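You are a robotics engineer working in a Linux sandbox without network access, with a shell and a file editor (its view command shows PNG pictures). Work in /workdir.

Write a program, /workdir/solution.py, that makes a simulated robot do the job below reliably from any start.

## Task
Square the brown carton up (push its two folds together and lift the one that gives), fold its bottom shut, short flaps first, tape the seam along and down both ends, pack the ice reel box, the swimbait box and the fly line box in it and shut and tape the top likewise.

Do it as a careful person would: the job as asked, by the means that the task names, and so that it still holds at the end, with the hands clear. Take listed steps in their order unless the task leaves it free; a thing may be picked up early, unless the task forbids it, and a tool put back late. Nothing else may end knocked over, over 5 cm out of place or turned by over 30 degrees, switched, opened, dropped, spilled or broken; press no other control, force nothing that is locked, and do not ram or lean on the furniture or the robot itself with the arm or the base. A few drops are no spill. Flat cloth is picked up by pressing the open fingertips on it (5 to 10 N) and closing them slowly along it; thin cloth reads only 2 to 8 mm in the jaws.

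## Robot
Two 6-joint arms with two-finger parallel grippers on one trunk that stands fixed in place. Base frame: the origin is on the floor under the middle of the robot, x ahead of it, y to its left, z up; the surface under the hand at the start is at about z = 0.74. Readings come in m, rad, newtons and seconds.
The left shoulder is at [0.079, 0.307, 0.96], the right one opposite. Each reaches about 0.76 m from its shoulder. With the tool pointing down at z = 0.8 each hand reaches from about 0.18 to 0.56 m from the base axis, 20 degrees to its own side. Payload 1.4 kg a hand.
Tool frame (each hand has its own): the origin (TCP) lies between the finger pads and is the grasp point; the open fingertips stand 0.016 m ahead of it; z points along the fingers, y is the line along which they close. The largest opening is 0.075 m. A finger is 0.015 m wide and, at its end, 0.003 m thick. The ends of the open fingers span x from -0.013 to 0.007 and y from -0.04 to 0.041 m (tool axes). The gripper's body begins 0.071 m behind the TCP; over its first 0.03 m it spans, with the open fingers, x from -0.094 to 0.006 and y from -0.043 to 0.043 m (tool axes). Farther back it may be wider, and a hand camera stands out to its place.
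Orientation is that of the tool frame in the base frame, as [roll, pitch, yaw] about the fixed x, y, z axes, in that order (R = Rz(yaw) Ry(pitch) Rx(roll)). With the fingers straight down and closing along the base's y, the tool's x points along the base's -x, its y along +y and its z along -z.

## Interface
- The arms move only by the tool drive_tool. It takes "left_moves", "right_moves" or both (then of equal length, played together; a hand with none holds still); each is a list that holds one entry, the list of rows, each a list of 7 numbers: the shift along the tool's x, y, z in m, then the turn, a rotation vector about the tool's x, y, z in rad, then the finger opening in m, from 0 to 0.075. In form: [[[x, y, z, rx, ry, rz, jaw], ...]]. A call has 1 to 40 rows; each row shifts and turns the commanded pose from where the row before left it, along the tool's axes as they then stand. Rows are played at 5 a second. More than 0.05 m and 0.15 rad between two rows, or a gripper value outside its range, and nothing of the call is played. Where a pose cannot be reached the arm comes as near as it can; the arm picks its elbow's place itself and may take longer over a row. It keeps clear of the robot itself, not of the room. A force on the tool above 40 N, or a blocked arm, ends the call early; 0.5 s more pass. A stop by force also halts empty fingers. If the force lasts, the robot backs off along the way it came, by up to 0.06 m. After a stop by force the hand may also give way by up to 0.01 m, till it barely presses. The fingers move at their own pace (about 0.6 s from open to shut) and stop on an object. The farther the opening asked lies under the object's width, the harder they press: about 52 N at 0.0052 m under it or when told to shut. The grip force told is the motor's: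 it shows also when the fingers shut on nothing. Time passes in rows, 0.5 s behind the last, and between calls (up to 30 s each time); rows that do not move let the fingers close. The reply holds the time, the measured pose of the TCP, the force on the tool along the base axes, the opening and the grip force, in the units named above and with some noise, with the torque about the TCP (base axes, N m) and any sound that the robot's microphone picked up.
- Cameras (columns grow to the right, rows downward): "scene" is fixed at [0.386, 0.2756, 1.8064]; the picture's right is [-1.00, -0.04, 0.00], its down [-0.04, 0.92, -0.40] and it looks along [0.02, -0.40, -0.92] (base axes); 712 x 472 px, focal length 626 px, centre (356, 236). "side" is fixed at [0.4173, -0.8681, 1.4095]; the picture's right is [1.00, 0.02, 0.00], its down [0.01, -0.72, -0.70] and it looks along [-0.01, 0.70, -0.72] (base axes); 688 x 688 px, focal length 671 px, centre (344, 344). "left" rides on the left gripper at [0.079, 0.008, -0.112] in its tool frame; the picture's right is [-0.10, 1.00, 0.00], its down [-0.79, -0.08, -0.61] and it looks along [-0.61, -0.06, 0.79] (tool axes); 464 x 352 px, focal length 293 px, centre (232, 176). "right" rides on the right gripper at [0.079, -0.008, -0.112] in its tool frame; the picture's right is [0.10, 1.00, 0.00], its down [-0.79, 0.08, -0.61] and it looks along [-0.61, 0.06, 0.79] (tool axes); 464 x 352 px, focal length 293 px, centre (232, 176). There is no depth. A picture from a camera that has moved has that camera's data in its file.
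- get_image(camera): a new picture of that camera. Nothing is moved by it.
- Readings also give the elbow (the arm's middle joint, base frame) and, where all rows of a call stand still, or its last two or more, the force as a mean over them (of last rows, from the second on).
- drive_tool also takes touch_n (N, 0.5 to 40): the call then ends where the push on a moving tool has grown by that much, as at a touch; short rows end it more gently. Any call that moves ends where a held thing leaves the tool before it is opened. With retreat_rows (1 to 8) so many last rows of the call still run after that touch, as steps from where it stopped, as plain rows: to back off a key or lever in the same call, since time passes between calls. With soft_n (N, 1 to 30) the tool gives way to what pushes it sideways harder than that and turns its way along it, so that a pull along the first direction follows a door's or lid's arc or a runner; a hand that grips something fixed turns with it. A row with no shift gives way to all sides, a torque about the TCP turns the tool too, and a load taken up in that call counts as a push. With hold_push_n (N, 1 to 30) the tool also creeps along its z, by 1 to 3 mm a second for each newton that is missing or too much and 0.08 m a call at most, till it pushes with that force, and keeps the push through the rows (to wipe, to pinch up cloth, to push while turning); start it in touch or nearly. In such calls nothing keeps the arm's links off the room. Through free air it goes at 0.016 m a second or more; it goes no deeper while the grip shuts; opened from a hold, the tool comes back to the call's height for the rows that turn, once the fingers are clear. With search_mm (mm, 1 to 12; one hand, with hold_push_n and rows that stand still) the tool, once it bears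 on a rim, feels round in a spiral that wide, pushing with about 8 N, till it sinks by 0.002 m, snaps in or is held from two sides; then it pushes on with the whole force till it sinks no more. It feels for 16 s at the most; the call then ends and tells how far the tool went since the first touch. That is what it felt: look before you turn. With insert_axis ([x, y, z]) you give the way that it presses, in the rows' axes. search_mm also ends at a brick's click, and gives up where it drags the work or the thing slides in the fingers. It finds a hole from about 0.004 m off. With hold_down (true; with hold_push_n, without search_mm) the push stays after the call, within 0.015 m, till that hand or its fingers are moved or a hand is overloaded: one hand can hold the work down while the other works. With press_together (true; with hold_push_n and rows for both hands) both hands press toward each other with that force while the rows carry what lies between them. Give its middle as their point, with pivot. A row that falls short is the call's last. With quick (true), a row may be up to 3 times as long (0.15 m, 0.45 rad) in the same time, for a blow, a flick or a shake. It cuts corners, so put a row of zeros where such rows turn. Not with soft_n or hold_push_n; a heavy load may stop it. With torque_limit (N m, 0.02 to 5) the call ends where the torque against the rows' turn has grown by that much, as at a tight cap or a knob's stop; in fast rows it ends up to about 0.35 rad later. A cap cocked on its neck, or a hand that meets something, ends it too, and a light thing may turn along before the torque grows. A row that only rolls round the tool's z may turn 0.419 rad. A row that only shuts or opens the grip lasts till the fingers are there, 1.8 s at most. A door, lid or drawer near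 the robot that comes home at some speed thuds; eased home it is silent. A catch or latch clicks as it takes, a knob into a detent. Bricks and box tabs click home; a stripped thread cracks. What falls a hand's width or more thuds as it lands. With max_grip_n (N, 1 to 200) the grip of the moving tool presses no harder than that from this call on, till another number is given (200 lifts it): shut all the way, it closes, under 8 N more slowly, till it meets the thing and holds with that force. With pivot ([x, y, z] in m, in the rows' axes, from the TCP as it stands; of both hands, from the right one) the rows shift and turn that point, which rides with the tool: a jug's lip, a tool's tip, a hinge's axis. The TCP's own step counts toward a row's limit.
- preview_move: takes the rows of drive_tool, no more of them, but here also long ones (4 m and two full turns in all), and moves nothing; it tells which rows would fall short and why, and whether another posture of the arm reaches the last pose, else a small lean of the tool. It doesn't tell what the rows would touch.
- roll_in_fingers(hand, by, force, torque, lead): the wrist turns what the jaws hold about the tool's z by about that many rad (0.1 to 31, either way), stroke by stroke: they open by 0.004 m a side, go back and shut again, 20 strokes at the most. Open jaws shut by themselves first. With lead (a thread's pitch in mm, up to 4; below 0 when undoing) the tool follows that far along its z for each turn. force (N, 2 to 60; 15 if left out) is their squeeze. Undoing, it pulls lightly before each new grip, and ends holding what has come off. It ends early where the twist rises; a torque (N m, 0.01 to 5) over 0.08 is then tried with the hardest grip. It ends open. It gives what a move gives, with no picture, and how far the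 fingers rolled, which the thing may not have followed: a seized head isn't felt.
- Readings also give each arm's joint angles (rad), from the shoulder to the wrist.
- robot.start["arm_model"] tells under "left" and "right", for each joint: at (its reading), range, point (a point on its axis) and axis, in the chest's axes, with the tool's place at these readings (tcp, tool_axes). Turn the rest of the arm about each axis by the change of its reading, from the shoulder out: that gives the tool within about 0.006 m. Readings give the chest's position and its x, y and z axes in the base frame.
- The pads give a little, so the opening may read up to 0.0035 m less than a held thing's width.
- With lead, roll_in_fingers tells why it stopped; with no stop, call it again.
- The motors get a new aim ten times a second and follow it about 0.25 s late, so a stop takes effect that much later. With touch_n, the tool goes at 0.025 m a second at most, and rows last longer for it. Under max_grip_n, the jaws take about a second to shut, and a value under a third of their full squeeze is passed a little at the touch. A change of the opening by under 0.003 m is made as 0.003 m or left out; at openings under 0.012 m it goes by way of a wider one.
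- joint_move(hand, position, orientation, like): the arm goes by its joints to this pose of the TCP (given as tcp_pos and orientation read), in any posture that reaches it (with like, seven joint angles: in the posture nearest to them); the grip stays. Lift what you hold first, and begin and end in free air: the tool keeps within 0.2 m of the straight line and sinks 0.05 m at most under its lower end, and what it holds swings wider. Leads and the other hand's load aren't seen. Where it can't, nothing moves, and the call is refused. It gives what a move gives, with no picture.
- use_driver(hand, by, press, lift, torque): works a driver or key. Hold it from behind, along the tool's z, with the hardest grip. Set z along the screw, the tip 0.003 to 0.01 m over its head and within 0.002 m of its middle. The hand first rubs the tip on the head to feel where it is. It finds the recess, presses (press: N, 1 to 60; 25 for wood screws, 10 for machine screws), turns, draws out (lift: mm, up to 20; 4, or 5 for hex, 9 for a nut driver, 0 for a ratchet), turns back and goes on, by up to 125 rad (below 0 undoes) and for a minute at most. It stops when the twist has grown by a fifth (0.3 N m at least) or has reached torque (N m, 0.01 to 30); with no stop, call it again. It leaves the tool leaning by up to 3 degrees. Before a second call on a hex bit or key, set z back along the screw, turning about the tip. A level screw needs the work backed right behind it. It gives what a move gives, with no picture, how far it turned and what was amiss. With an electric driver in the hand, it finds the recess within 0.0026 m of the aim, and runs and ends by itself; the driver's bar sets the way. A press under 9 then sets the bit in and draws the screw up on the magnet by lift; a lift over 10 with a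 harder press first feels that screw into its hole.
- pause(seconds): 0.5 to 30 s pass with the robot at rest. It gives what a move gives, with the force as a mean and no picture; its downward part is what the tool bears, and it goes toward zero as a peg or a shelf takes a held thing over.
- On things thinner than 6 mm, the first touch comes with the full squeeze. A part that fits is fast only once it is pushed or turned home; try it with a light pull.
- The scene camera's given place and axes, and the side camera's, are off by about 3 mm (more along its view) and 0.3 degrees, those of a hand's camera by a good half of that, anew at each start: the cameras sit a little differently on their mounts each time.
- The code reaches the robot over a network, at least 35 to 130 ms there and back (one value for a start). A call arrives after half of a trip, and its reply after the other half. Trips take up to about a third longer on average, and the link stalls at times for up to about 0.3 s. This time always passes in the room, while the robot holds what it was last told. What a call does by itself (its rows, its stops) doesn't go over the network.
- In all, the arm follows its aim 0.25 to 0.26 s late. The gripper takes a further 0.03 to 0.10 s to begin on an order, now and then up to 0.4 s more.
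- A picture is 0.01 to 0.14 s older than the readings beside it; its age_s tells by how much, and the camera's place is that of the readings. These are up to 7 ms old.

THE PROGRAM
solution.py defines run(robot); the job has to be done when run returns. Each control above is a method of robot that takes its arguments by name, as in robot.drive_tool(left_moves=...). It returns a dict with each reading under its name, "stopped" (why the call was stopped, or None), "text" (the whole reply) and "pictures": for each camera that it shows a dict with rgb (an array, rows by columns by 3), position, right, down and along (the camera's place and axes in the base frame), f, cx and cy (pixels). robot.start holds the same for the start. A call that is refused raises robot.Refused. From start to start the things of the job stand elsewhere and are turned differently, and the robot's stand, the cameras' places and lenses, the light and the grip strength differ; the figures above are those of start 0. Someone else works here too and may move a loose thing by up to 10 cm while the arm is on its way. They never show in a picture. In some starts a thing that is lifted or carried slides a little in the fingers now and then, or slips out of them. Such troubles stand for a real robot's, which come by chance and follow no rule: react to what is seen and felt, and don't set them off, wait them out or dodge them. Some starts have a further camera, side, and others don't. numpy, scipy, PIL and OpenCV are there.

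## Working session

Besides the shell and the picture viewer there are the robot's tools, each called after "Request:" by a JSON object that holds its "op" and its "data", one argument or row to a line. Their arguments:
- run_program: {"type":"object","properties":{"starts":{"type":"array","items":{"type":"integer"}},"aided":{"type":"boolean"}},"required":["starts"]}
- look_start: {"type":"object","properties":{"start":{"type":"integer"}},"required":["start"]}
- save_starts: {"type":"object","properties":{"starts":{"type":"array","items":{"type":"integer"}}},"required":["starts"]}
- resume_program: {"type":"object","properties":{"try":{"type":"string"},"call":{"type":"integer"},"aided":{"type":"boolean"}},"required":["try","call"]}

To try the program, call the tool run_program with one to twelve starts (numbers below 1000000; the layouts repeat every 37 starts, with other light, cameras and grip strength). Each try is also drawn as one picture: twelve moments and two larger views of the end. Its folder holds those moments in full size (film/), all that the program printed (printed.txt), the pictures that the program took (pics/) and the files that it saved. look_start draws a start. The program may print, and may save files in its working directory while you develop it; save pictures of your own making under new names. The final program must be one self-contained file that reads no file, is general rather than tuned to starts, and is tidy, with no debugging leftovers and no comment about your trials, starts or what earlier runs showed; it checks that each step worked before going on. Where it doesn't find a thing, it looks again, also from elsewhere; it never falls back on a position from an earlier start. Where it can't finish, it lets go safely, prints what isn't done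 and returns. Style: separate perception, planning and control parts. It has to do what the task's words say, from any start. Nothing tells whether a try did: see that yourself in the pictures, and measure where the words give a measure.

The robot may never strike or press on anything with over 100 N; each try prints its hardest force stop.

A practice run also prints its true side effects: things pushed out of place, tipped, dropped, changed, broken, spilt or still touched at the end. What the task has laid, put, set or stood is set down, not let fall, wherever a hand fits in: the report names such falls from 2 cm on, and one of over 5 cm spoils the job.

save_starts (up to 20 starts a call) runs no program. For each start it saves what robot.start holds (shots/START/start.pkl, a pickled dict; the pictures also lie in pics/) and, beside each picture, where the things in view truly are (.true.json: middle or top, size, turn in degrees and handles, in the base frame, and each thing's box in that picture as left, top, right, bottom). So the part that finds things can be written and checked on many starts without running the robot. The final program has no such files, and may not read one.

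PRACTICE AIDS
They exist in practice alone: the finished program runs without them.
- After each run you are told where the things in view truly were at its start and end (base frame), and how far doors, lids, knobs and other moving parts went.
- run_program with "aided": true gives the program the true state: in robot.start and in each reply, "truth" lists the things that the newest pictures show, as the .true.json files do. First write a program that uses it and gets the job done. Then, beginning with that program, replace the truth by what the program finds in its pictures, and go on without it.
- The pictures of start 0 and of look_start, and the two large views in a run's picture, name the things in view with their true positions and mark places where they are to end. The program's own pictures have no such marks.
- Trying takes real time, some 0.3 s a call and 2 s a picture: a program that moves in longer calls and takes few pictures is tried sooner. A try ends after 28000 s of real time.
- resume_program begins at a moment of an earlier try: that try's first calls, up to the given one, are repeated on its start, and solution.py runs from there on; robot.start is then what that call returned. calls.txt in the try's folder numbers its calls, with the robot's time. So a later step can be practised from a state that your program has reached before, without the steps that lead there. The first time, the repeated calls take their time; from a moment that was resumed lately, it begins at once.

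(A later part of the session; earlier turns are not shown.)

```bash
cd /workdir && grep -n "\[1[2-9][0-9] " runs/124_start366/log.txt | grep -v "   fit" | cut -c1-230 | head -70; sed -n 1,130p src/43_plan_flat.py
```

```text
125:[123 191s] LOC brown carton (0.385,-0.147,0.746,-105) ['sc', 'si', 'le', 'ri'] err[-1.   2.   0.1] -0.2d lean-88.0 up[0. 0. 0. 0.]  w3 b 0 -0 0 0 t 0 -0 0 0 @0.406,-0.077,0.742 y-105 t0
126:[124 195s] approach:2934>travel | l[0.44  0.062 0.786] e[ 1.  2. -2.] 0.4d F[-2. -1. -0.] g0 
127:[125 197s] approach:2934>travel | r[ 0.336 -0.314  0.805] e[-0. -1.  2.] 0.4d F[-1.  2. -0.] g75 
129:[129 197s] LOC brown carton (0.385,-0.148,0.746,-105) ['sc', 'si', 'le', 'ri'] err[-1.5  1.5  0.1] -0.2d lean-88.0 up[0. 0. 0. 0.]  w3 b 0 -0 0 0 t 0 -0 0 0 @0.406,-0.077,0.742 y-105 t0
130:[130 199s] square:3052 | l[0.438 0.061 0.748] e[-0.  1.  0.] 0.3d F[-2.  2.  2.] g0 f1:table-7 | r[ 0.335 -0.316  0.766] e[-1. -2.  4.] 0.3d F[ 1. -2. 12.] g75 f0:table-3 w3 b 0 -0 0 0 t 0 -0 0 0 @0.406,-0.077,0.742 y-105 t0
131:[132 210s] square:3055 | l[0.434 0.049 0.745] e[-2. -4. 11.] 3.7d F[ 2.  4. 14.] g0 f4:lw-1 f0:table-10 | r[ 0.372 -0.158  0.922] e[-10. -11.   2.] 2.4d F[ -4. -11.  13.] g75 f0:bw-4 f0:rw-5 w70 b 0 -0 0 0 t 0 -0 0 0 @0.406,-0
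132:[133 211s] bear_down:3069 | r[ 0.369 -0.162  0.913] e[-10.  -7.   9.] 1.7d F[ -4. -18.  22.] g75 f0:bw-5 f0:rw-5 w71 b 0 -0 0 0 t 0 -0 0 0 @0.405,-0.067,0.759 y-106 t8
133:[133 211s] BORNE 9.1 {'left': np.float64(-0.005472633800037041), 'right': np.float64(-0.0023216605428059145)}
134:[134 214s]    ! ['heard: thud']
135:[134 214s] square:3057 | l[0.465 0.168 0.869] e[-2.  3. -9.] 0.7d F[-0. -1. -0.] g0 w13 b -1 1 1 0 t -1 1 1 0 @0.439,0.034,0.751 y-109 t5
136:[135 219s] square:3058 | r[ 0.408 -0.041  0.855] e[-3. -1.  1.] 0.6d F[-2. -1. -0.] g75 w13 b -1 1 1 0 t -1 1 1 0 @0.439,0.034,0.742 y-109 t0
137:[136 227s] pause (8,) w13 b -1 1 1 0 t -1 1 1 0 @0.439,0.034,0.742 y-109 t0
138:[137 232s] square:3060 | r[ 0.369 -0.196  0.943] e[ 0. -2. -1.] 0.4d F[-0.  0. -0.] g75 w13 b -1 1 1 0 t -1 1 1 0 @0.439,0.034,0.742 y-109 t0
142:[139 232s]    find brown carton 88 254 0.35 2
143:[139 232s]    find brown carton 102 360 0.28 2
144:[139 232s]    find brown carton 125 308 0.41 2
145:[140 238s] look_at:2740>travel | r[ 0.266 -0.441  0.961] e[-0.  0.  1.] 0.5d F[ 1. -0.  1.] g75 
146:[141 240s] look_at:2740>travel | l[ 0.216 -0.06   0.962] e[-3.  0. -1.] 0.7d F[ 1. -2.  1.] g0 
147:[143 244s] look_at:2740>travel | r[ 0.322 -0.307  0.886] e[-2. -2.  1.] 0.6d F[ 0. -0.  1.] g75 
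152:[146 244s]    find brown carton 524 553 0.95 4
153:[146 244s]    find brown carton 136 495 0.27 4
154:[146 244s]    find brown carton 109 566 0.19 4
155:[146 244s]    find brown carton 222 614 0.36 4
156:[146 244s] LOC brown carton (0.414,-0.035,0.760,-109) ['le', 'ri', 'sc', 'si'] err[-1.8  0.5 -0.2] -0.3d lean-77.2 up[-0.  0.  0.  0.]  w13 b -1 1 1 0 t -1? 1 1 0 @0.439,0.034,0.742 y-109 t0
157:[147 253s] approach:2934>travel | l[0.463 0.108 0.824] e[ 0. -1. -0.] 0.8d F[-1.  1.  0.] g0 
158:[148 254s] approach:2934>travel | r[ 0.366 -0.171  0.827] e[-2.  3.  3.] 0.5d F[-1. -0. -0.] g0 
159:[149 256s] approach:2934>travel | r[ 0.366 -0.174  0.823] e[-1. -1. -1.] 0.6d F[-1. -0.  0.] g0 
161:[153 256s] LOC brown carton (0.412,-0.036,0.760,-109) ['sc', 'si', 'le', 'ri'] err[-3.1 -1.1 -0.2] -0.3d lean-77.3 up[ 0. -0.  0.  0.]  w13 b -1 1 1 0 t -1 1 1 0 @0.439,0.034,0.742 y-109 t0
162:[154 264s] slide:3038 | l[ 0.421 -0.009  0.82 ] e[ 1.  2. -4.] 0.5d F[ 0. -1. -1.] g0 | r[ 0.341 -0.3    0.821] e[-2. -2. -3.] 0.6d F[ 0. -0. -1.] g0 w3 b -1 0 1 0 t -1 0 1 0 @0.406,-0.076,0.742 y-105 t0
164:[158 264s] LOC brown carton (0.383,-0.147,0.746,-105) ['sc', 'si', 'le', 'ri'] err[-2.8  1.  -0.3] +0.3d lean-88.0 up[0. 0. 0. 0.]  w3 b -1 0 1 0 t -1 0 1 0 @0.406,-0.076,0.742 y-105 t0
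165:[159 267s] approach:2934>travel | l[0.437 0.062 0.787] e[-0.  2. -1.] 0.9d F[0. 0. 0.] g0 
166:[160 269s] approach:2934>travel | r[ 0.333 -0.317  0.802] e[-1. -4. -1.] 0.8d F[-1.  1.  0.] g75 
168:[164 269s] LOC brown carton (0.383,-0.147,0.746,-106) ['sc', 'si', 'le', 'ri'] err[-3.3  1.3 -0.3] +0.2d lean-88.0 up[0. 0. 0. 0.]  w3 b -1 0 1 0 t -1 0 1 0 @0.406,-0.076,0.742 y-105 t0
169:[165 271s] square:3052 | l[0.435 0.062 0.747] e[-2.  1.  0.] 1.2d F[-2.  2.  6.] g0 f0:table-8 | r[ 0.333 -0.317  0.765] e[-1. -4.  3.] 0.7d F[ 1. -2. 16.] g74 f0:table-3 w3 b -1 0 1 0 t -1 0 1 0 @0.406,-0.076,0.742 y-105 t0
170:[167 281s] square:3055 | l[0.432 0.048 0.745] e[-3. -6. 12.] 4.5d F[ 0.  3. 14.] g0 f2:lw-1 f0:table-10 | r[ 0.373 -0.158  0.919] e[ -6. -13.  -0.] 1.9d F[ -3. -10.  11.] g75 f0:bw-4 f0:rw-5 w74 b -1 0 1 0 t -1 0 1 0 @0.406,-0
171:[168 282s] bear_down:3069 | r[ 0.37  -0.16   0.908] e[-7. -6.  5.] 1.9d F[ -3. -16.  19.] g75 f0:bw-5 f0:rw-3 w77 b -1 0 1 0 t -1 0 1 0 @0.405,-0.070,0.755 y-106 t6
172:[169 284s]    ! ['stopped in row 2 (right hand): the force on the tool passed its limit at 47 N (the readings are from after the stop); the commanded pose is now the measured one']
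174:[170 284s] withdraw:2591 | l[0.432 0.047 0.748] e[ 0. -0.  0.] 0.1d F[2. 3. 4.] g0 f4:lw-1 f0:table-7 | r[ 0.366 -0.143  0.924] e[0. 0. 0.] 0.1d F[-1. -7. 11.] g75 f0:bw-4 f0:rw-4 w79 b -0 0 2 0 t -1 0 1 0 @0.402,-0.069,0.763 
175:[171 286s] withdraw:2601 | l[0.441 0.078 0.826] e[ 1.  4. -8.] 2.2d F[-0.  0. -1.] g0 w35 b -0 0 1 0 t -1 0 1 0 @0.411,-0.053,0.763 y-105 t11
176:[172 290s] clear_hands:2897>travel | l[0.266 0.437 0.96 ] e[-0. -4.  0.] 0.6d F[ 1.  1. -0.] g0 
177:[173 290s] clear_hands:2897>travel | l[0.265 0.44  0.96 ] e[-1. -1.  0.] 0.4d F[-1.  0. -2.] g0 
178:[174 293s] clear_hands:2897>travel | r[ 0.27  -0.443  0.961] e[ 4. -2.  2.] 2.3d F[ 1. -1. -0.] g75 
179:[175 294s] clear_hands:2897>travel | r[ 0.265 -0.441  0.96 ] e[-1. -0.  1.] 0.6d F[0. 0. 0.] g75 
184:[177 294s] LOC brown carton (0.385,-0.147,0.774,-104) ['sc', 'si'] err[-2.   3.1 -0.2] +0.3d lean-65.7 up[0. 0. 0. 0.]  w25 b -0? 0 1 0 t -0? 0 1? 0 @0.404,-0.084,0.742 y-104 t0
186:[180 298s] look_at:2740>travel | r[ 0.281 -0.328  0.897] e[-1.  1. -1.] 0.7d F[ 0. -1. -0.] g75 
189:[183 298s] LOC brown carton (0.385,-0.148,0.774,-104) ['ri', 'sc', 'si'] err[-2.3  1.9 -0.3] +0.3d lean-65.7 up[-0.  0.  0.  0.]  w25 b -0 0 1 0 t -0? 0 1 0 @0.404,-0.084,0.742 y-104 t0
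190:[184 301s] look_over_boxes:2697>travel | l[0.29  0.303 0.939] e[-1.  1.  3.] 0.7d F[0. 0. 1.] g0 
192:[185 301s] LOC tape gun (0.463,-0.495,0.769,10) ['sc', 'si', 'le'] err[-0.8  1.   0. ] +0.2d tilt0 
194:[185 301s] LOC ice reel box (0.366,0.279,0.760,-126) ['sc', 'si', 'le'] err[-1.1  1.4  0. ] +0.3d tilt0 
196:[185 301s] LOC fly line box (0.578,0.174,0.757,5) ['sc', 'si', 'le'] err[-0.5  1.6  0.5] -0.8d tilt0 
198:[185 301s] LOC swimbait box (0.466,0.253,0.755,-119) ['sc', 'si', 'le'] err[-1.3  2.   0. ] +0.3d tilt0 
199:[186 304s] approach:2934>travel | l[0.431 0.059 0.785] e[-1.  6. -3.] 0.7d F[-2.  1. -0.] g0 
200:[187 305s] approach:2934>travel | l[0.434 0.054 0.79 ] e[1. 1. 1.] 0.3d F[-2.  0.  0.] g0 
201:[188 308s] approach:2934>travel | r[ 0.338 -0.31   0.857] e[-3.  1. -3.] 0.9d F[-1.  1. -0.] g75 
202:[189 308s] approach:2934>travel | r[ 0.342 -0.311  0.86 ] e[ 1. -0.  1.] 0.4d F[2. 0. 0.] g75 
204:[193 308s] LOC brown carton (0.384,-0.149,0.774,-104) ['sc', 'si', 'le', 'ri'] err[-3.2  1.5 -0.2] +0.3d lean-65.8 up[0. 0. 0. 0.]  w25 b -0 0 1 0 t -0 0 1 0 @0.404,-0.084,0.742 y-104 t0
205:[194 311s] square:3052 | l[0.431 0.051 0.749] e[-1. -2.  2.] 0.4d F[-1.  0.  1.] g0 f0:table-6 | r[ 0.343 -0.312  0.821] e[ 3. -0.  2.] 0.4d F[0. 0. 1.] g75 w25 b -0 0 1 0 t -0 0 1 0 @0.404,-0.084,0.742 y-104 t0
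206:[195 318s] square:3055 | l[0.428 0.038 0.746] e[-2. -9. 12.] 3.5d F[-1.  1.  8.] g0 f4:lw+1 f0:table-9 | r[ 0.381 -0.158  0.919] e[ 2. -4.  2.] 0.8d F[-1. -3.  1.] g75 f1:bw-2 f0:rw-4 w90 b -0 0 1 0 t -0 0 1 0 @0.405,-0.082,0.
207:[196 319s] bear_down:3069 | r[ 0.383 -0.154  0.918] e[ 5.  8. 17.] 3.8d F[ 1. -1. 21.] g74 f1:bw+0 f1:rw-5 w94 b -0 0 1 0 t -0 0 1 0 @0.405,-0.082,0.743 y-105 t1
208:[196 319s] BORNE 17.1 {'left': np.float64(-0.004384019034660236), 'right': np.float64(-0.0036812904812781877)}
209:[197 322s] square:3057 | l[0.461 0.159 0.879] e[ 2. -1. -0.] 0.5d F[-2.  0. -0.] g0 w94 b -0 0 1 0 t -0 0 1 0 @0.405,-0.082,0.742 y-105 t0
210:[198 327s] square:3058 | r[ 0.407 -0.05   0.867] e[ 1. -3. 15.] 0.8d F[-0. -2. 17.] g75 f1:bw-2 f1:rw-2 w135 b -0 0 1 0 t -0 0 1 0 @0.405,-0.082,0.742 y-105 t0
211:[199 335s] pause (8,) w135 b -0 0 1 0 t -0 0 1 0 @0.404,-0.082,0.742 y-105 t0
# ----------------------------------------------------------------------------------------------
# Planning: sliding the flat carton and squaring it up. A place is the middle of the wall that it lies on
# ----------------------------------------------------------------------------------------------

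FOLD, SHORT_WALL = INSIDE[0] / 2, INSIDE[1]
FLAT_MIDDLE, FLAT_SIZE = pose((SHORT_WALL / 2, 0, 0.006)), (0.372, 0.255, 0.012)
PAD_EDGE = vec(-0.003, -OPEN / 2, 0.016)
TABLE_FRICTION = 0.38
NOTCH, OVERBENT, BEARING = 0.008, 136.5 * DEG, 0.007


def flat_room(scene, places):
    """How far a flat carton at these places is from other things, and its walls from the table's edge."""
    rim = Block(FLAT_MIDDLE, FLAT_SIZE).rim(0, 0.03)
    points = apply(places, rim[rim[:, 2] > 0.006])
    room = clearance(with_radii(points, np.zeros(points.shape[-2])), scene.blocks(CARTON))
    walls = apply(places, np.column_stack(grid((-FOLD, FOLD + SHORT_WALL), (-0.02, 0.02), [0])))
    return room, scene.inland(walls).min(axis=-1)


def lowest_tip(axes):
    return TIP - np.clip(5 * axes[..., 2, :], -1, 1) * (0.008, 0.002, 0)


def pressed_along(hand, axes, spots, push, rise=0.03 * Z):
    """A stroke in which the fingertips come down on something, slide it through these spots and let go."""
    pulls = TABLE_FRICTION * push * unit(np.gradient(spots, axis=0) + 1e-9) - push * Z
    spots = np.vstack([spots[0] + rise, spots[0], spots[0], spots, spots[-1], spots[-1], spots[-1] + rise])
    forces = np.vstack([np.zeros((2, 3)), -push * Z, pulls, -push * Z, np.zeros((2, 3))])
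    return Stroke(hand, placed(lowest_tip(axes), axes, spots), forces)


def plan_slide(scene, goal):
    """Strokes in which both hands press on top of the carton and slide it toward a pose; and the carton then.

    A half open carton is pressed flat for this, and stays so.
    """
    flat, axes, plans = not scene.carton.is_squared(), attitudes(range(0, 46, 15), 30), []
    carton = Carton(frame=lying(scene.carton.place(), FLAT)) if flat else scene.carton
    axes, hull = axes[np.abs(axes[:, 2, 0]) < 0.45], carton.hull()
    height, push = (0.009, 9) if flat else (hull.corners()[:, 2].max() - TABLE, 5)
    rise = 0.03 * Z + 2 * (scene.carton.frame - carton.frame)[:3, 3]
    for share, order in itertools.product((1, 0.6, 0.35), (HANDS, HANDS[::-1])):
        way = between(carton.frame, goal, np.linspace(0, share, 9))
        pick, inset = grid(np.arange(len(axes)), vec(0, 0.2))
        trailing = -0.15 * height * unit(way[-1, :3, 3] - way[0, :3, 3] + 1e-9) @ way[0, :3, :3] * (0, 1, 1)
        spots, tools, scores = {}, {}, {}
        for hand, end in zip(order, (-1, 1)):
            spots[hand] = apply(way, end * (0.8 - inset[:, None]) * hull.half[0] * X + trailing)
            spots[hand][..., 2] = TABLE + height
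            tools[hand] = placed(TIP, axes[pick], spots[hand][::4])
            scores[hand] = worth(hand, np.concatenate([tools[hand], shifted(tools[hand][::2], rise)]), 0,
                                 scene.blocks(CARTON)) - inset / 5
            palms = arm_balls(hand, shifted(tools[hand][0], -height * Z), 0)[:, PALM.start:]
            scores[hand] = np.minimum(scores[hand], PER_METRE * clearance(palms, [TABLE_BLOCK]) - 0.08)
        try:
            chosen, score = best_pair(tools, scores, dict.fromkeys(HANDS, 0), "slide the carton")
        except Mishap:
            continue
        strokes = [pressed_along(hand, axes[pick[chosen[hand]]], spots[hand][:, chosen[hand]], push, rise)
                   for hand in HANDS]
        plans.append((min(score, 0.2) + 0.15 * share, strokes, at(carton, way[-1])))
        if score > 0.15:
            break
    if not plans:
        raise NoWay("the arms find no way to slide the carton")
    return max(plans, key=lambda plan: plan[0])[1:]


class Squaring:
    """The left hand props one fold; a pad of the open right hand pushes the other fold and swings it up and over."""

    def __init__(self, place, opened):
        self.place, self.opened = place, opened
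        self.levels = dict.fromkeys(HANDS, 0.0)

    def prop(self, back, height):
        axes = tool_axes(swung(-Z, X, 35 * DEG), -Y)
        return self.place @ placed(TIP, axes, vec(-FOLD - back, 0, self.levels["left"] + height))

    def pad(self, angle, out, up, tilt=20):
        """The pad's edge at an offset from the fold, as that stands with the walls opened by this angle."""
        spot = FOLD * X + SHORT_WALL * swung(X, Z, angle) + vec(out, 0, self.levels["right"] + up)
        return self.place @ placed(PAD_EDGE, tool_axes(swung(-Z, -X, tilt * DEG), -Y), spot)

    def beside(self, height):
        """Both hands a little outside the folds."""
        return {"left": self.prop(0.02, height), "right": self.pad(self.opened - FLAT, 0.018, height)}

    def feel(self, hand, tool):
        """Take a hand's height from where it has got to, when it was sent a little lower than beside its fold."""
        point = TIP if hand == "left" else PAD_EDGE
        self.levels[hand] += np.clip((apply(tool, point) - apply(self.beside(0)[hand], point))[2], -0.006, 0.004)

    def lift(self):
        """Both hands' strokes, from beside the folds till the walls stand upright. All slack is taken up first."""
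        angles = vec(0, 0, 0, 6, 10, 15, 22, 30, 40, 50, 60, 70, 80, 90) * DEG
        angles = np.maximum(angles, self.opened)
        squeeze = np.interp(angles / DEG, (6, 10, 15, 22, 30, 50), (26, 14, 6, 4, 2, 0))
        squeeze *= np.append((0, 0.15), np.ones(len(angles) - 2))
        depths = np.append((0.011, 0.009), np.full(len(angles) - 2, 0.006))
        pads = [self.pad(angle, -depth, NOTCH - SHORT_WALL * np.sin(FLAT)) for angle, depth in zip(angles, depths)]
        props = [self.prop(0.02, 0.001), self.prop(0.004, 0.001)] + [self.prop(0.004, 0)] * (len(pads) + 1)
        pads = np.concatenate([[self.pad(angles[0], 0.018, NOTCH - SHORT_WALL * np.sin(FLAT))] * 3, pads])
        squeeze = np.append(np.zeros(3), squeeze)[:, None]
        down = 8 * (np.arange(len(pads)) > 1)[:, None] * Z
        toward = unit(apply(self.place, -FOLD * X) - apply(pads, PAD_EDGE))
        return [Stroke("left", props, 0.85 * squeeze * self.place[:3, 0] - down),
                Stroke("right", pads, squeeze * toward, PAD_EDGE)]

    def steady(self, tilt):
        """The hand bears down at the upper corner, so that the carton stays put without the left one."""
        return self.pad(88 * DEG, -0.002, BOARD - 0.016, tilt)

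    def overbend(self):
        """The creases spring back, so the corner is taken far beyond upright."""
        return [self.pad(angle, -0.002, BOARD - depth, 8)
                for angle, depth in np.linspace((93 * DEG, 0.016), (OVERBENT, 0.012), 8)]

    def release(self):
        back = [self.pad(angle * DEG, -0.002, BOARD - 0.009, 8) for angle in (135, 120, 105, 95, 85, 75)]
        return back + [self.pad(75 * DEG, 0.01, 0.04, 8)]

    def worth(self, blocks):
        """The worth of squaring at each of a stack of places."""
        left = [self.prop(0.02, 0.004), self.prop(0.13, 0.13)]
        right = [self.pad(0, 0.018, 0.004), self.pad(SHUT, 0, 0), self.pad(OVERBENT, 0, 0, 8)]
        return worth("right", right, OPEN, blocks, score=worth("left", left, 0, blocks))
```

```bash
cd /workdir && for s in 362 363 364 365 366 367; do echo == $s; grep -E "square:30(55|57)|bear_down|BORNE" runs/124_start$s/log.txt | sed -e 's/ b [-0-9? ]* t [-0-9? ]*@/ @/' | cut -c1-250; done; for s in 366; do echo == 123 $s; grep -E "square:|bear|BORNE" runs/123_start$s/log.txt | sed -e 's/ b [-0-9? ]* t [-0-9? ]*@/ @/' | cut -c1-250; done; grep -n "def borne" -A8 src/60_rig.py; grep -n "def square(" -A24 clean_121.py
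```

```text
== 362
[94 152s] square:3055 | l[0.442 0.05  0.749] e[ 0. -7. 13.] 3.6d F[ 1.  3. 11.] g0 f2:lw-2 f0:table-6 | r[ 0.401 -0.152  0.918] e[-1. -6. -0.] 1.6d F[-2. -3.  2.] g75 f1:bw-3 f1:rw-2 w87 @0.424,-0.069,0.743 y-101 t1
[140 222s] square:3055 | l[0.422 0.039 0.749] e[-0. -8. 12.] 3.7d F[ 2.  3. 12.] g0 f2:lw-1 f0:table-6 | r[ 0.38  -0.162  0.919] e[-1. -5.  0.] 1.2d F[-1. -2.  2.] g75 f1:bw-3 f0:rw-3 w88 @0.404,-0.080,0.743 y-101 t1
[141 223s] bear_down:3069 | r[ 0.38  -0.16   0.917] e[ 0.  6. 14.] 2.5d F[ 1. -2. 24.] g74 f1:bw-0 f1:rw-5 w90 @0.404,-0.080,0.743 y-101 t1
[141 223s] BORNE 14.4 {'left': np.float64(-0.0024375287955437086), 'right': np.float64(-0.0022037372048374637)}
[142 226s] square:3057 | l[0.45  0.159 0.877] e[ 2. -1. -4.] 0.4d F[-2.  0. -1.] g0 w91 @0.403,-0.080,0.742 y-101 t0
== 363
[168 232s] square:3055 | l[0.433 0.065 0.75 ] e[-0. -8. 13.] 3.6d F[-0.  1.  9.] g0 f2:lw-1 f1:table-5 | r[ 0.413 -0.139  0.918] e[-1. -6.  1.] 1.3d F[-2. -2.  0.] g75 f1:bw-4 f1:rw-2 w88 @0.425,-0.055,0.743 y-96 t1
[207 290s] square:3055 | l[0.429 0.043 0.75 ] e[-1. -9. 13.] 4.6d F[ 2.  1. 10.] g0 f2:lw-1 f0:table-5 | r[ 0.405 -0.159  0.92 ] e[-1. -6.  1.] 1.2d F[-0. -2.  0.] g75 f0:bw+2 f1:rw-4 w82 @0.417,-0.076,0.756 y-97 t6
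[208 292s] bear_down:3069 | r[ 0.403 -0.165  0.906] e[-2. -3.  2.] 0.7d F[-0. -2.  3.] g75 f0:bw-2 f1:rw-5 w83 @0.416,-0.076,0.749 y-98 t3
[209 292s] bear_down:3069 | r[ 0.406 -0.154  0.903] e[0. 4. 7.] 2.0d F[-2. -2.  7.] g75 f1:bw-3 f0:rw-5 w90 @0.416,-0.076,0.742 y-98 t0
[210 293s] bear_down:3069 | r[ 0.405 -0.152  0.902] e[0. 5. 9.] 2.7d F[ 2. -1. 12.] g75 f1:bw-3 f0:rw-5 w91 @0.416,-0.076,0.742 y-98 t0
[210 293s] BORNE 8.7 {'left': np.float64(-0.0025536901978685522), 'right': np.float64(-0.0056245849065590355)}
[211 296s] square:3057 | l[0.448 0.168 0.879] e[ 0. -0. -2.] 1.0d F[ 3. -1. -0.] g0 w91 @0.416,-0.076,0.742 y-98 t0
== 364
[110 166s] square:3055 | l[0.43  0.059 0.748] e[-1. -6. 12.] 3.2d F[ 1.  4. 12.] g0 f2:lw-2 f0:table-7 | r[ 0.389 -0.145  0.917] e[-1. -6. -1.] 1.9d F[-2. -2.  3.] g75 f0:bw-3 f1:rw-2 w87 @0.414,-0.061,0.743 y-101 t1
[145 218s] square:3055 | l[0.427 0.04  0.749] e[-1. -7. 13.] 3.2d F[ 3.  4. 13.] g0 f2:lw-1 f0:table-6 | r[ 0.383 -0.161  0.917] e[-3. -5. -2.] 1.3d F[-2. -2.  0.] g75 f1:rw-4 w86 @0.407,-0.078,0.749 y-102 t3
[146 219s] bear_down:3069 | r[ 0.382 -0.168  0.902] e[-2. -3. -1.] 1.4d F[ 1. -1.  1.] g75 f0:bw+3 f1:rw-4 w86 @0.407,-0.078,0.743 y-102 t0
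[147 220s] bear_down:3069 | r[ 0.385 -0.154  0.902] e[0. 6. 6.] 2.8d F[-2. -2.  9.] g75 f0:bw-3 f1:rw-3 w91 @0.407,-0.079,0.742 y-102 t0
[148 221s] bear_down:3069 | r[ 0.385 -0.153  0.901] e[0. 7. 8.] 2.8d F[ 0. -2. 13.] g75 f0:bw-4 f1:rw-3 w91 @0.407,-0.079,0.742 y-102 t0
[148 221s] BORNE 8.3 {'left': np.float64(-0.002866247584718984), 'right': np.float64(-0.004982800314327848)}
[149 224s] square:3057 | l[0.452 0.159 0.877] e[-1. -2. -3.] 0.7d F[-0. -0. -1.] g0 w91 @0.407,-0.078,0.742 y-102 t0
== 365
[111 178s] square:3055 | l[0.43  0.058 0.75 ] e[-2. -8. 12.] 3.7d F[-1.  2. 11.] g0 f2:lw-0 f0:table-6 | r[ 0.384 -0.142  0.919] e[-3. -6.  1.] 1.5d F[-1. -3.  2.] g74 f1:bw-3 f0:rw-3 w88 @0.412,-0.062,0.743 y-102 t1
[134 214s] square:3055 | l[0.431 0.065 0.749] e[-2. -6. 12.] 3.1d F[ 1.  3. 11.] g0 f2:lw-0 f0:table-6 | r[ 0.386 -0.136  0.915] e[-2. -5. -1.] 0.9d F[-1. -2.  0.] g75 f1:bw+1 f1:rw-4 w89 @0.413,-0.055,0.743 y-102 t1
[135 215s] bear_down:3069 | r[ 0.384 -0.144  0.901] e[-2. -3.  0.] 1.1d F[-0. -2.  1.] g74 f0:bw+2 f1:rw-3 w86 @0.413,-0.055,0.743 y-102 t0
[136 216s] bear_down:3069 | r[ 0.387 -0.127  0.902] e[1. 8. 8.] 3.5d F[-2. -1. 10.] g75 f0:bw-3 f1:rw-2 w92 @0.413,-0.055,0.743 y-102 t1
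[136 216s] BORNE 7.8 {'left': np.float64(-0.002127819583217172), 'right': np.float64(-0.0045631644357670975)}
[137 219s] square:3057 | l[0.458 0.182 0.879] e[-0. -2. -2.] 0.3d F[-0. -1. -0.] g0 w92 @0.413,-0.055,0.742 y-102 t0
== 366
[95 152s] square:3055 | l[0.437 0.063 0.746] e[-4. -3. 12.] 3.5d F[ 3.  4. 14.] g0 f2:lw-1 f0:table-9 | r[ 0.382 -0.138  0.918] e[-3. -4. -1.] 1.3d F[-3. -2.  0.] g75 f0:bw-2 f1:rw-4 w87 @0.412,-0.056,0.743 y-105 t0
[132 210s] square:3055 | l[0.434 0.049 0.745] e[-2. -4. 11.] 3.7d F[ 2.  4. 14.] g0 f4:lw-1 f0:table-10 | r[ 0.372 -0.158  0.922] e[-10. -11.   2.] 2.4d F[ -4. -11.  13.] g75 f0:bw-4 f0:rw-5 w70 @0.406,-0.067,0.763 y-105 t10
[133 211s] bear_down:3069 | r[ 0.369 -0.162  0.913] e[-10.  -7.   9.] 1.7d F[ -4. -18.  22.] g75 f0:bw-5 f0:rw-5 w71 @0.405,-0.067,0.759 y-106 t8
[133 211s] BORNE 9.1 {'left': np.float64(-0.005472633800037041), 'right': np.float64(-0.0023216605428059145)}
[134 214s] square:3057 | l[0.465 0.168 0.869] e[-2.  3. -9.] 0.7d F[-0. -1. -0.] g0 w13 @0.439,0.034,0.751 y-109 t5
[167 281s] square:3055 | l[0.432 0.048 0.745] e[-3. -6. 12.] 4.5d F[ 0.  3. 14.] g0 f2:lw-1 f0:table-10 | r[ 0.373 -0.158  0.919] e[ -6. -13.  -0.] 1.9d F[ -3. -10.  11.] g75 f0:bw-4 f0:rw-5 w74 @0.406,-0.070,0.760 y-105 t9
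[168 282s] bear_down:3069 | r[ 0.37  -0.16   0.908] e[-7. -6.  5.] 1.9d F[ -3. -16.  19.] g75 f0:bw-5 f0:rw-3 w77 @0.405,-0.070,0.755 y-106 t6
[195 318s] square:3055 | l[0.428 0.038 0.746] e[-2. -9. 12.] 3.5d F[-1.  1.  8.] g0 f4:lw+1 f0:table-9 | r[ 0.381 -0.158  0.919] e[ 2. -4.  2.] 0.8d F[-1. -3.  1.] g75 f1:bw-2 f0:rw-4 w90 @0.405,-0.082,0.743 y-105 t0
[196 319s] bear_down:3069 | r[ 0.383 -0.154  0.918] e[ 5.  8. 17.] 3.8d F[ 1. -1. 21.] g74 f1:bw+0 f1:rw-5 w94 @0.405,-0.082,0.743 y-105 t1
[196 319s] BORNE 17.1 {'left': np.float64(-0.004384019034660236), 'right': np.float64(-0.0036812904812781877)}
[197 322s] square:3057 | l[0.461 0.159 0.879] e[ 2. -1. -0.] 0.5d F[-2.  0. -0.] g0 w94 @0.405,-0.082,0.742 y-105 t0
== 367
[93 149s] square:3055 | l[0.441 0.049 0.748] e[-3. -7. 13.] 3.6d F[-1.  2. 11.] g0 f2:lw-0 f0:table-7 | r[ 0.401 -0.153  0.917] e[-2. -6.  0.] 1.8d F[-1. -2.  3.] g75 f1:bw-4 f0:rw-2 w87 @0.422,-0.070,0.743 y-101 t1
[128 203s] square:3055 | l[0.426 0.049 0.748] e[-2. -8. 12.] 3.6d F[-1.  2. 11.] g0 f4:lw+0 f0:table-7 | r[ 0.392 -0.153  0.917] e[-4. -5. -1.] 1.3d F[-2. -3.  1.] g75 f0:rw-6 w84 @0.411,-0.071,0.752 y-100 t4
[129 205s] bear_down:3069 | r[ 0.392 -0.161  0.902] e[-2. -5. -0.] 1.4d F[ 0. -1.  0.] g75 f1:bw-0 f0:rw-5 w84 @0.411,-0.071,0.745 y-100 t1
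[130 206s] bear_down:3069 | r[ 0.395 -0.148  0.901] e[0. 4. 6.] 2.2d F[ 0. -2.  9.] g75 f0:bw-4 f0:rw-3 w91 @0.411,-0.072,0.742 y-99 t0
[131 206s] bear_down:3069 | r[ 0.395 -0.146  0.901] e[0. 5. 9.] 2.7d F[ 1. -1. 12.] g75 f0:bw-5 f0:rw-5 w91 @0.411,-0.072,0.742 y-99 t0
[131 206s] BORNE 8.7 {'left': np.float64(-0.0031213299169581266), 'right': np.float64(-0.0067269947245517355)}
[132 209s] square:3057 | l[0.448 0.171 0.88 ] e[-1. -1. -1.] 0.5d F[ 0.  0. -0.] g0 w91 @0.412,-0.071,0.742 y-99 t0
== 123 366
[137 185s] square:3055 | l[0.447 0.073 0.748] e[0. 2. 1.] 0.3d F[-1.  0.  0.] g0 f0:table-7 | r[ 0.342 -0.303  0.765] e[ 0. -1.  4.] 0.4d F[-1. -0.  9.] g74 f0:table-3 w2 @0.417,-0.064,0.742 y-106 t0
[139 195s] square:3058 | l[0.441 0.059 0.746] e[-4. -5. 12.] 3.4d F[ 2.  3. 11.] g0 f2:lw+1 f0:table-9 | r[ 0.384 -0.141  0.917] e[-5. -6. -2.] 1.6d F[-2. -3.  3.] g75 f0:bw-2 f1:rw-4 w87 @0.415,-0.059,0.743 y-106 t1
[140 200s] bear:3633 | r[ 0.344 -0.294  0.87 ] e[ 0.  0. -1.] 0.5d F[ 0. -0. -1.] g75 w30 @0.416,-0.058,0.742 y-106 t0
[289 415s] square:3055 | l[0.434 0.05  0.748] e[ 1. -1.  1.] 0.7d F[-0.  0.  2.] g0 f1:table-7 | r[ 0.327 -0.325  0.765] e[-1. -3.  4.] 0.7d F[ 0. -2. 11.] g75 f1:table-3 w2 @0.403,-0.086,0.742 y-106 t0
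[291 425s] square:3058 | l[0.429 0.037 0.746] e[-1. -7. 12.] 2.9d F[ 2.  2. 10.] g0 f4:lw+0 f0:table-9 | r[ 0.37  -0.162  0.919] e[-5. -7.  0.] 1.3d F[-0. -1.  1.] g75 f0:bw-2 f1:rw-3 w87 @0.403,-0.082,0.744 y-106 t1
[292 427s] bear_down:3070 | r[ 0.372 -0.16   0.908] e[-4. -6.  9.] 1.0d F[ 0. -3. 15.] g75 f1:bw-2 f0:rw-3 w86 @0.403,-0.082,0.743 y-106 t0
[292 427s] BORNE 9.4 {'left': np.float64(-0.005219010118306389), 'right': 0}
[293 430s] square:3060 | l[0.464 0.154 0.877] e[ 1. -2. -1.] 0.4d F[-1. -0. -1.] g0 w85 @0.403,-0.081,0.742 y-106 t0
[294 434s] square:3061 | r[ 0.4   -0.049  0.867] e[-5.  0. 12.] 1.2d F[ 0. -2. 13.] g75 f0:bw-2 f1:rw-2 w135 @0.402,-0.082,0.742 y-106 t0
[296 448s] square:3063 | r[ 0.36  -0.206  0.947] e[-1. -3.  1.] 0.6d F[-0.  0. -1.] g75 w74 @0.401,-0.086,0.742 y-106 t0
39:    def borne(self, hand):
40-        """How far a hand stays above where it was sent, which tells how hard it bears on something."""
41-        return (read_pose(self.reading, hand) - self.sent[hand])[2, 3]
42-
43-    def load(self, hand):
44-        if hand in self.held:
45-            name, grip = self.held[hand]
46-            return self.scene.things[name].load(grip)
47-
3002:    def square(self):
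3003-        if self.scene.carton.is_flat():
3004-            self.lay_straight()
3005-        rig, carton = self.rig, self.scene.carton
3006-        squaring = Squaring(carton.place(), carton.lean + SHUT)
3007-        self.approach(CARTON, squaring.beside(0.035), {"left": 0, "right": OPEN})
3008-        squaring.place = self.scene.carton.place()
3009-        rig.follow({hand: [squaring.beside(0.015)[hand], tool] for hand, tool in squaring.beside(-0.006).items()}, 0.05)
3010-        squaring.levels = {hand: np.clip(apply(rig.at(hand), point)[2] - TABLE, -0.006, 0.004)
3011-                           for hand, point in (("left", TIP), ("right", PAD_EDGE))}
3012-        rig.play(*squaring.lift(), speed=0.05)
3013-        rig.follow({"right": [squaring.steady()]}, 0.04)
3014-        rig.follow({"left": [squaring.prop(0.014, 0.01), squaring.prop(0.13, 0.13)]})
3015-        rig.follow({"right": squaring.overbend()}, 0.04)
3016-        rig.pause(8)
3017-        rig.follow({"right": squaring.release()}, 0.06)
3018-        squared, *others = opening_stages(squaring.place)
3019-        self.scene.put(squared)
3020-        self.lookout.inspect(CARTON, HANDS, *others)
3021-
3022-    # Moving the carton
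3023-
3024-    def stand_up(self):
3025-        self.clear_way()
3026-        self.achieve(lambda: self.scene.carton.stands(), lambda: self.tip(taping_places(self.scene)), attempts=6)
```

Request:
{"op": "run_program", "data": {
  "starts": [264,376,299,284,287,290,259,260,261,263,266,267]
}}

```text
start 264: the program ran to its end; ended at 1419 s after 843 calls; force stops 2, the hardest at 42 N; side effects: none; picture: runs/125_start264/film.png
truly, at the start (base frame, m): ice reel box middle [0.404, 0.22, 0.76], turned -75.0 degrees; brown carton inside top [0.367, -0.048, 0.818], turned -76.0 degrees; swimbait box middle [0.392, 0.356, 0.755], turned 152.0 degrees; fly line box middle [0.561, 0.262, 0.757], turned 23.0 degrees; brown carton left bottom flap middle [0.32, -0.024, 0.748], turned to 0.0 degrees (shut 90.0, open 0.0); brown carton front bottom flap middle [0.325, -0.059, 0.742], turned to 0.0 degrees (shut 90.0, open 0.0); brown carton left wall middle [0.402, -0.003, 0.748], turned to 2.0 degrees (shut 90.0, open 0.0); brown carton back bottom flap middle [0.362, -0.205, 0.751], turned to 0.0 degrees (shut 90.0, open 0.0); brown carton right bottom flap middle [0.374, -0.238, 0.744], turned to -0.0 degrees (shut 90.0, open 0.0); brown carton back wall middle [0.448, -0.183, 0.751], turned to 178.0 degrees (shut 90.0, open 0.0); brown carton left top flap middle [0.484, 0.018, 0.748], turned to 0.0 degrees (shut 90.0, open 0.0); brown carton front top flap middle [0.497, -0.015, 0.742], turned to 0.0 degrees (shut 90.0, open 0.0); brown carton right wall middle [0.456, -0.217, 0.744], turned to 2.0 degrees (shut 90.0, open 0.0); brown carton back top flap middle [0.534, -0.161, 0.751], turned to 0.0 degrees (shut 90.0, open 0.0);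 brown carton right top flap middle [0.539, -0.196, 0.744], turned to -0.0 degrees (shut 90.0, open 0.0); red tape gun middle [0.414, -0.396, 0.769], turned 10.0 degrees
truly, at the end (base frame, m): brown carton middle [0.476, -0.124, 0.792], turned -38.0 degrees; brown carton back top flap middle [0.409, -0.218, 0.843], turned to 90.3 degrees (shut 90.0, open 0.0); red tape gun middle [0.411, -0.397, 0.769], turned 10.0 degrees; brown carton back wall middle [0.386, -0.248, 0.792], turned to 92.3 degrees (shut 90.0, open 0.0); brown carton right top flap middle [0.488, -0.232, 0.839], turned to 90.1 degrees (shut 90.0, open 0.0); brown carton left top flap middle [0.374, -0.139, 0.839], turned to 90.0 degrees (shut 90.0, open 0.0); brown carton front top flap middle [0.453, -0.154, 0.843], turned to 90.3 degrees (shut 90.0, open 0.0)
truly, parts that move: brown carton left bottom flap turns from 90 (shut) to 0 (open) degrees: 0 at the start, -5.3 to 144.7 on the way, 89.7 at the end; brown carton front bottom flap turns from 90 (shut) to 0 (open) degrees: 0 at the start, 0 to 90.3 on the way, 90.1 at the end; brown carton left wall turns from 90 (shut) to 0 (open) degrees: 2 at the start, 2 to 135 on the way, 87.7 at the end; brown carton back bottom flap turns from 90 (shut) to 0 (open) degrees: 0 at the start, -1.5 to 90.3 on the way, 90 at the end; brown carton right bottom flap turns from 90 (shut) to 0 (open) degrees: -0 at the start, -0 to 148.1 on the way, 89.7 at the end; brown carton back wall turns from 90 (shut) to 0 (open) degrees: 178 at the start, 45 to 178 on the way, 92.3 at the end; brown carton left top flap turns from 90 (shut) to 0 (open) degrees: 0 at the start, 0 to 143.6 on the way, 90 at the end; brown carton front top flap turns from 90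 (shut) to 0 (open) degrees: 0 at the start, -0.7 to 90.3 on the way, 90.3 at the end
trying again: stopped in row 4 (right hand): the force on the tool passed its limit at 40 N (the readings are from after the stop); the commanded pose is now the measured one
trying again: the tape gun has slipped out of the fingers
The carton is packed and taped shut.

start 376: the program ran to its end; ended at 1234 s after 740 calls; force stops 0; side effects: none; picture: runs/125_start376/film.png
truly, at the start (base frame, m): brown carton middle [0.513, -0.082, 0.742], turned -70.0 degrees; ice reel box middle [0.385, 0.119, 0.76], turned -17.0 degrees; brown carton inside top [0.471, -0.097, 0.818], turned -70.0 degrees; swimbait box middle [0.479, 0.261, 0.755], turned 169.0 degrees; fly line box middle [0.648, 0.121, 0.757], turned -174.0 degrees; brown carton left bottom flap middle [0.421, -0.078, 0.748], turned to 0.0 degrees (shut 90.0, open 0.0); brown carton front bottom flap middle [0.43, -0.113, 0.742], turned to 0.0 degrees (shut 90.0, open 0.0); brown carton left wall middle [0.501, -0.049, 0.748], turned to 2.0 degrees (shut 90.0, open 0.0); brown carton left top flap middle [0.581, -0.02, 0.748], turned to 0.0 degrees (shut 90.0, open 0.0); brown carton back bottom flap middle [0.481, -0.253, 0.751], turned to 0.0 degrees (shut 90.0, open 0.0); brown carton front top flap middle [0.597, -0.052, 0.742], turned to 0.0 degrees (shut 90.0, open 0.0); brown carton right bottom flap middle [0.497, -0.285, 0.744], turned to -0.0 degrees (shut 90.0, open 0.0); brown carton back wall middle [0.564, -0.223, 0.751], turned to 178.0 degrees (shut 90.0, open 0.0); brown carton right wall middle [0.576, -0.256, 0.744], turned to 2.0 degrees (shut 90.0, open 0.0)
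truly, at the end (base frame, m): brown carton middle [0.466, -0.118, 0.792], turned -40.0 degrees; brown carton back top flap middle [0.397, -0.211, 0.843], turned to 90.3 degrees (shut 90.0, open 0.0); brown carton right top flap middle [0.475, -0.228, 0.839], turned to 90.0 degrees (shut 90.0, open 0.0); brown carton back wall middle [0.373, -0.24, 0.792], turned to 92.6 degrees (shut 90.0, open 0.0); brown carton left top flap middle [0.364, -0.131, 0.839], turned to 90.0 degrees (shut 90.0, open 0.0); brown carton front top flap middle [0.442, -0.148, 0.843], turned to 90.3 degrees (shut 90.0, open 0.0); brown carton right wall middle [0.505, -0.251, 0.792], turned to 87.4 degrees (shut 90.0, open 0.0); brown carton left wall middle [0.334, -0.107, 0.792], turned to 87.4 degrees (shut 90.0, open 0.0); brown carton back bottom flap middle [0.397, -0.211, 0.742], turned to 90.0 degrees (shut 90.0, open 0.0); red tape gun middle [0.513, -0.499, 0.769], turned 10.0 degrees
truly, parts that move: brown carton left bottom flap turns from 90 (shut) to 0 (open) degrees: 0 at the start, -5.3 to 147.7 on the way, 89.7 at the end; brown carton front bottom flap turns from 90 (shut) to 0 (open) degrees: 0 at the start, 0 to 90.3 on the way, 90 at the end; brown carton left wall turns from 90 (shut) to 0 (open) degrees: 2 at the start, 2 to 135 on the way, 87.4 at the end; brown carton left top flap turns from 90 (shut) to 0 (open) degrees: 0 at the start, 0 to 146.9 on the way, 90 at the end; brown carton back bottom flap turns from 90 (shut) to 0 (open) degrees: 0 at the start, 0 to 90.3 on the way, 90 at the end; brown carton front top flap turns from 90 (shut) to 0 (open) degrees: 0 at the start, -0.3 to 90.3 on the way, 90.3 at the end; brown carton right bottom flap turns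 from 90 (shut) to 0 (open) degrees: -0 at the start, -1 to 145.8 on the way, 89.7 at the end; brown carton back wall turns from 90 (shut) to 0 (open) degrees: 178 at the start, 45 to 178 on the way, 92.6 at the end
trying again: the swimbait box has slipped out of the fingers
The carton is packed and taped shut.

start 299: the program ran to its end; ended at 1186 s after 715 calls; force stops 0; side effects: none; picture: runs/125_start299/film.png
truly, at the start (base frame, m): brown carton middle [0.522, -0.019, 0.742], turned -105.0 degrees; ice reel box middle [0.389, 0.238, 0.76], turned 14.0 degrees; brown carton inside top [0.479, -0.007, 0.818], turned -105.0 degrees; swimbait box middle [0.551, 0.292, 0.755], turned -155.0 degrees; fly line box middle [0.743, 0.189, 0.757], turned 152.0 degrees; brown carton back bottom flap middle [0.396, -0.14, 0.751], turned to 0.0 degrees (shut 90.0, open 0.0); brown carton right bottom flap middle [0.391, -0.175, 0.744], turned to -0.0 degrees (shut 90.0, open 0.0); brown carton front bottom flap middle [0.436, 0.005, 0.742], turned to 0.0 degrees (shut 90.0, open 0.0); brown carton left bottom flap middle [0.449, 0.038, 0.748], turned to 0.0 degrees (shut 90.0, open 0.0); brown carton back wall middle [0.482, -0.163, 0.751], turned to 178.0 degrees (shut 90.0, open 0.0); brown carton right wall middle [0.472, -0.197, 0.744], turned to 2.0 degrees (shut 90.0, open 0.0); brown carton left wall middle [0.531, 0.015, 0.748], turned to 2.0 degrees (shut 90.0, open 0.0); brown carton back top flap middle [0.567, -0.187, 0.751], turned to 0.0 degrees (shut 90.0, open 0.0); brown carton right top flap middle [0.554, -0.22, 0.744], turned to -0.0 degrees (shut 90.0, open 0.0); brown carton front top flap middle [0.607,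 -0.043, 0.742], turned to 0.0 degrees (shut 90.0, open 0.0); brown carton left top flap middle [0.613, -0.008, 0.748], turned to 0.0 degrees (shut 90.0, open 0.0)
truly, at the end (base frame, m): brown carton middle [0.472, -0.126, 0.792], turned -38.0 degrees; brown carton back top flap middle [0.406, -0.221, 0.843], turned to 90.3 degrees (shut 90.0, open 0.0); brown carton back wall middle [0.382, -0.251, 0.792], turned to 92.6 degrees (shut 90.0, open 0.0); brown carton right top flap middle [0.484, -0.235, 0.839], turned to 90.2 degrees (shut 90.0, open 0.0); brown carton left top flap middle [0.37, -0.141, 0.839], turned to 90.4 degrees (shut 90.0, open 0.0); brown carton front top flap middle [0.448, -0.156, 0.843], turned to 90.3 degrees (shut 90.0, open 0.0); red tape gun middle [0.516, -0.394, 0.769], turned 11.0 degrees; brown carton right wall middle [0.515, -0.257, 0.792], turned to 87.4 degrees (shut 90.0, open 0.0)
truly, parts that move: brown carton back bottom flap turns from 90 (shut) to 0 (open) degrees: 0 at the start, 0 to 90.3 on the way, 90 at the end; brown carton right bottom flap turns from 90 (shut) to 0 (open) degrees: -0 at the start, -0.1 to 148.1 on the way, 89.7 at the end; brown carton front bottom flap turns from 90 (shut) to 0 (open) degrees: 0 at the start, 0 to 90.3 on the way, 90 at the end; brown carton left bottom flap turns from 90 (shut) to 0 (open) degrees: 0 at the start, -5.3 to 147.4 on the way, 89.7 at the end; brown carton back wall turns from 90 (shut) to 0 (open) degrees: 178 at the start, 45 to 178 on the way, 92.6 at the end; brown carton right wall turns from 90 (shut) to 0 (open) degrees: 2 at the start, 2 to 135 on the way, 87.4 at the end; brown carton left wall turns from 90 (shut) to 0 (open) degrees: 2 at the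 start, 2 to 135 on the way, 87.4 at the end; brown carton back top flap turns from 90 (shut) to 0 (open) degrees: 0 at the start, -1.5 to 90.4 on the way, 90.3 at the end
The carton is packed and taped shut.

start 284: the program ran to its end; ended at 1171 s after 681 calls; force stops 0; side effects: none; picture: runs/125_start284/film.png
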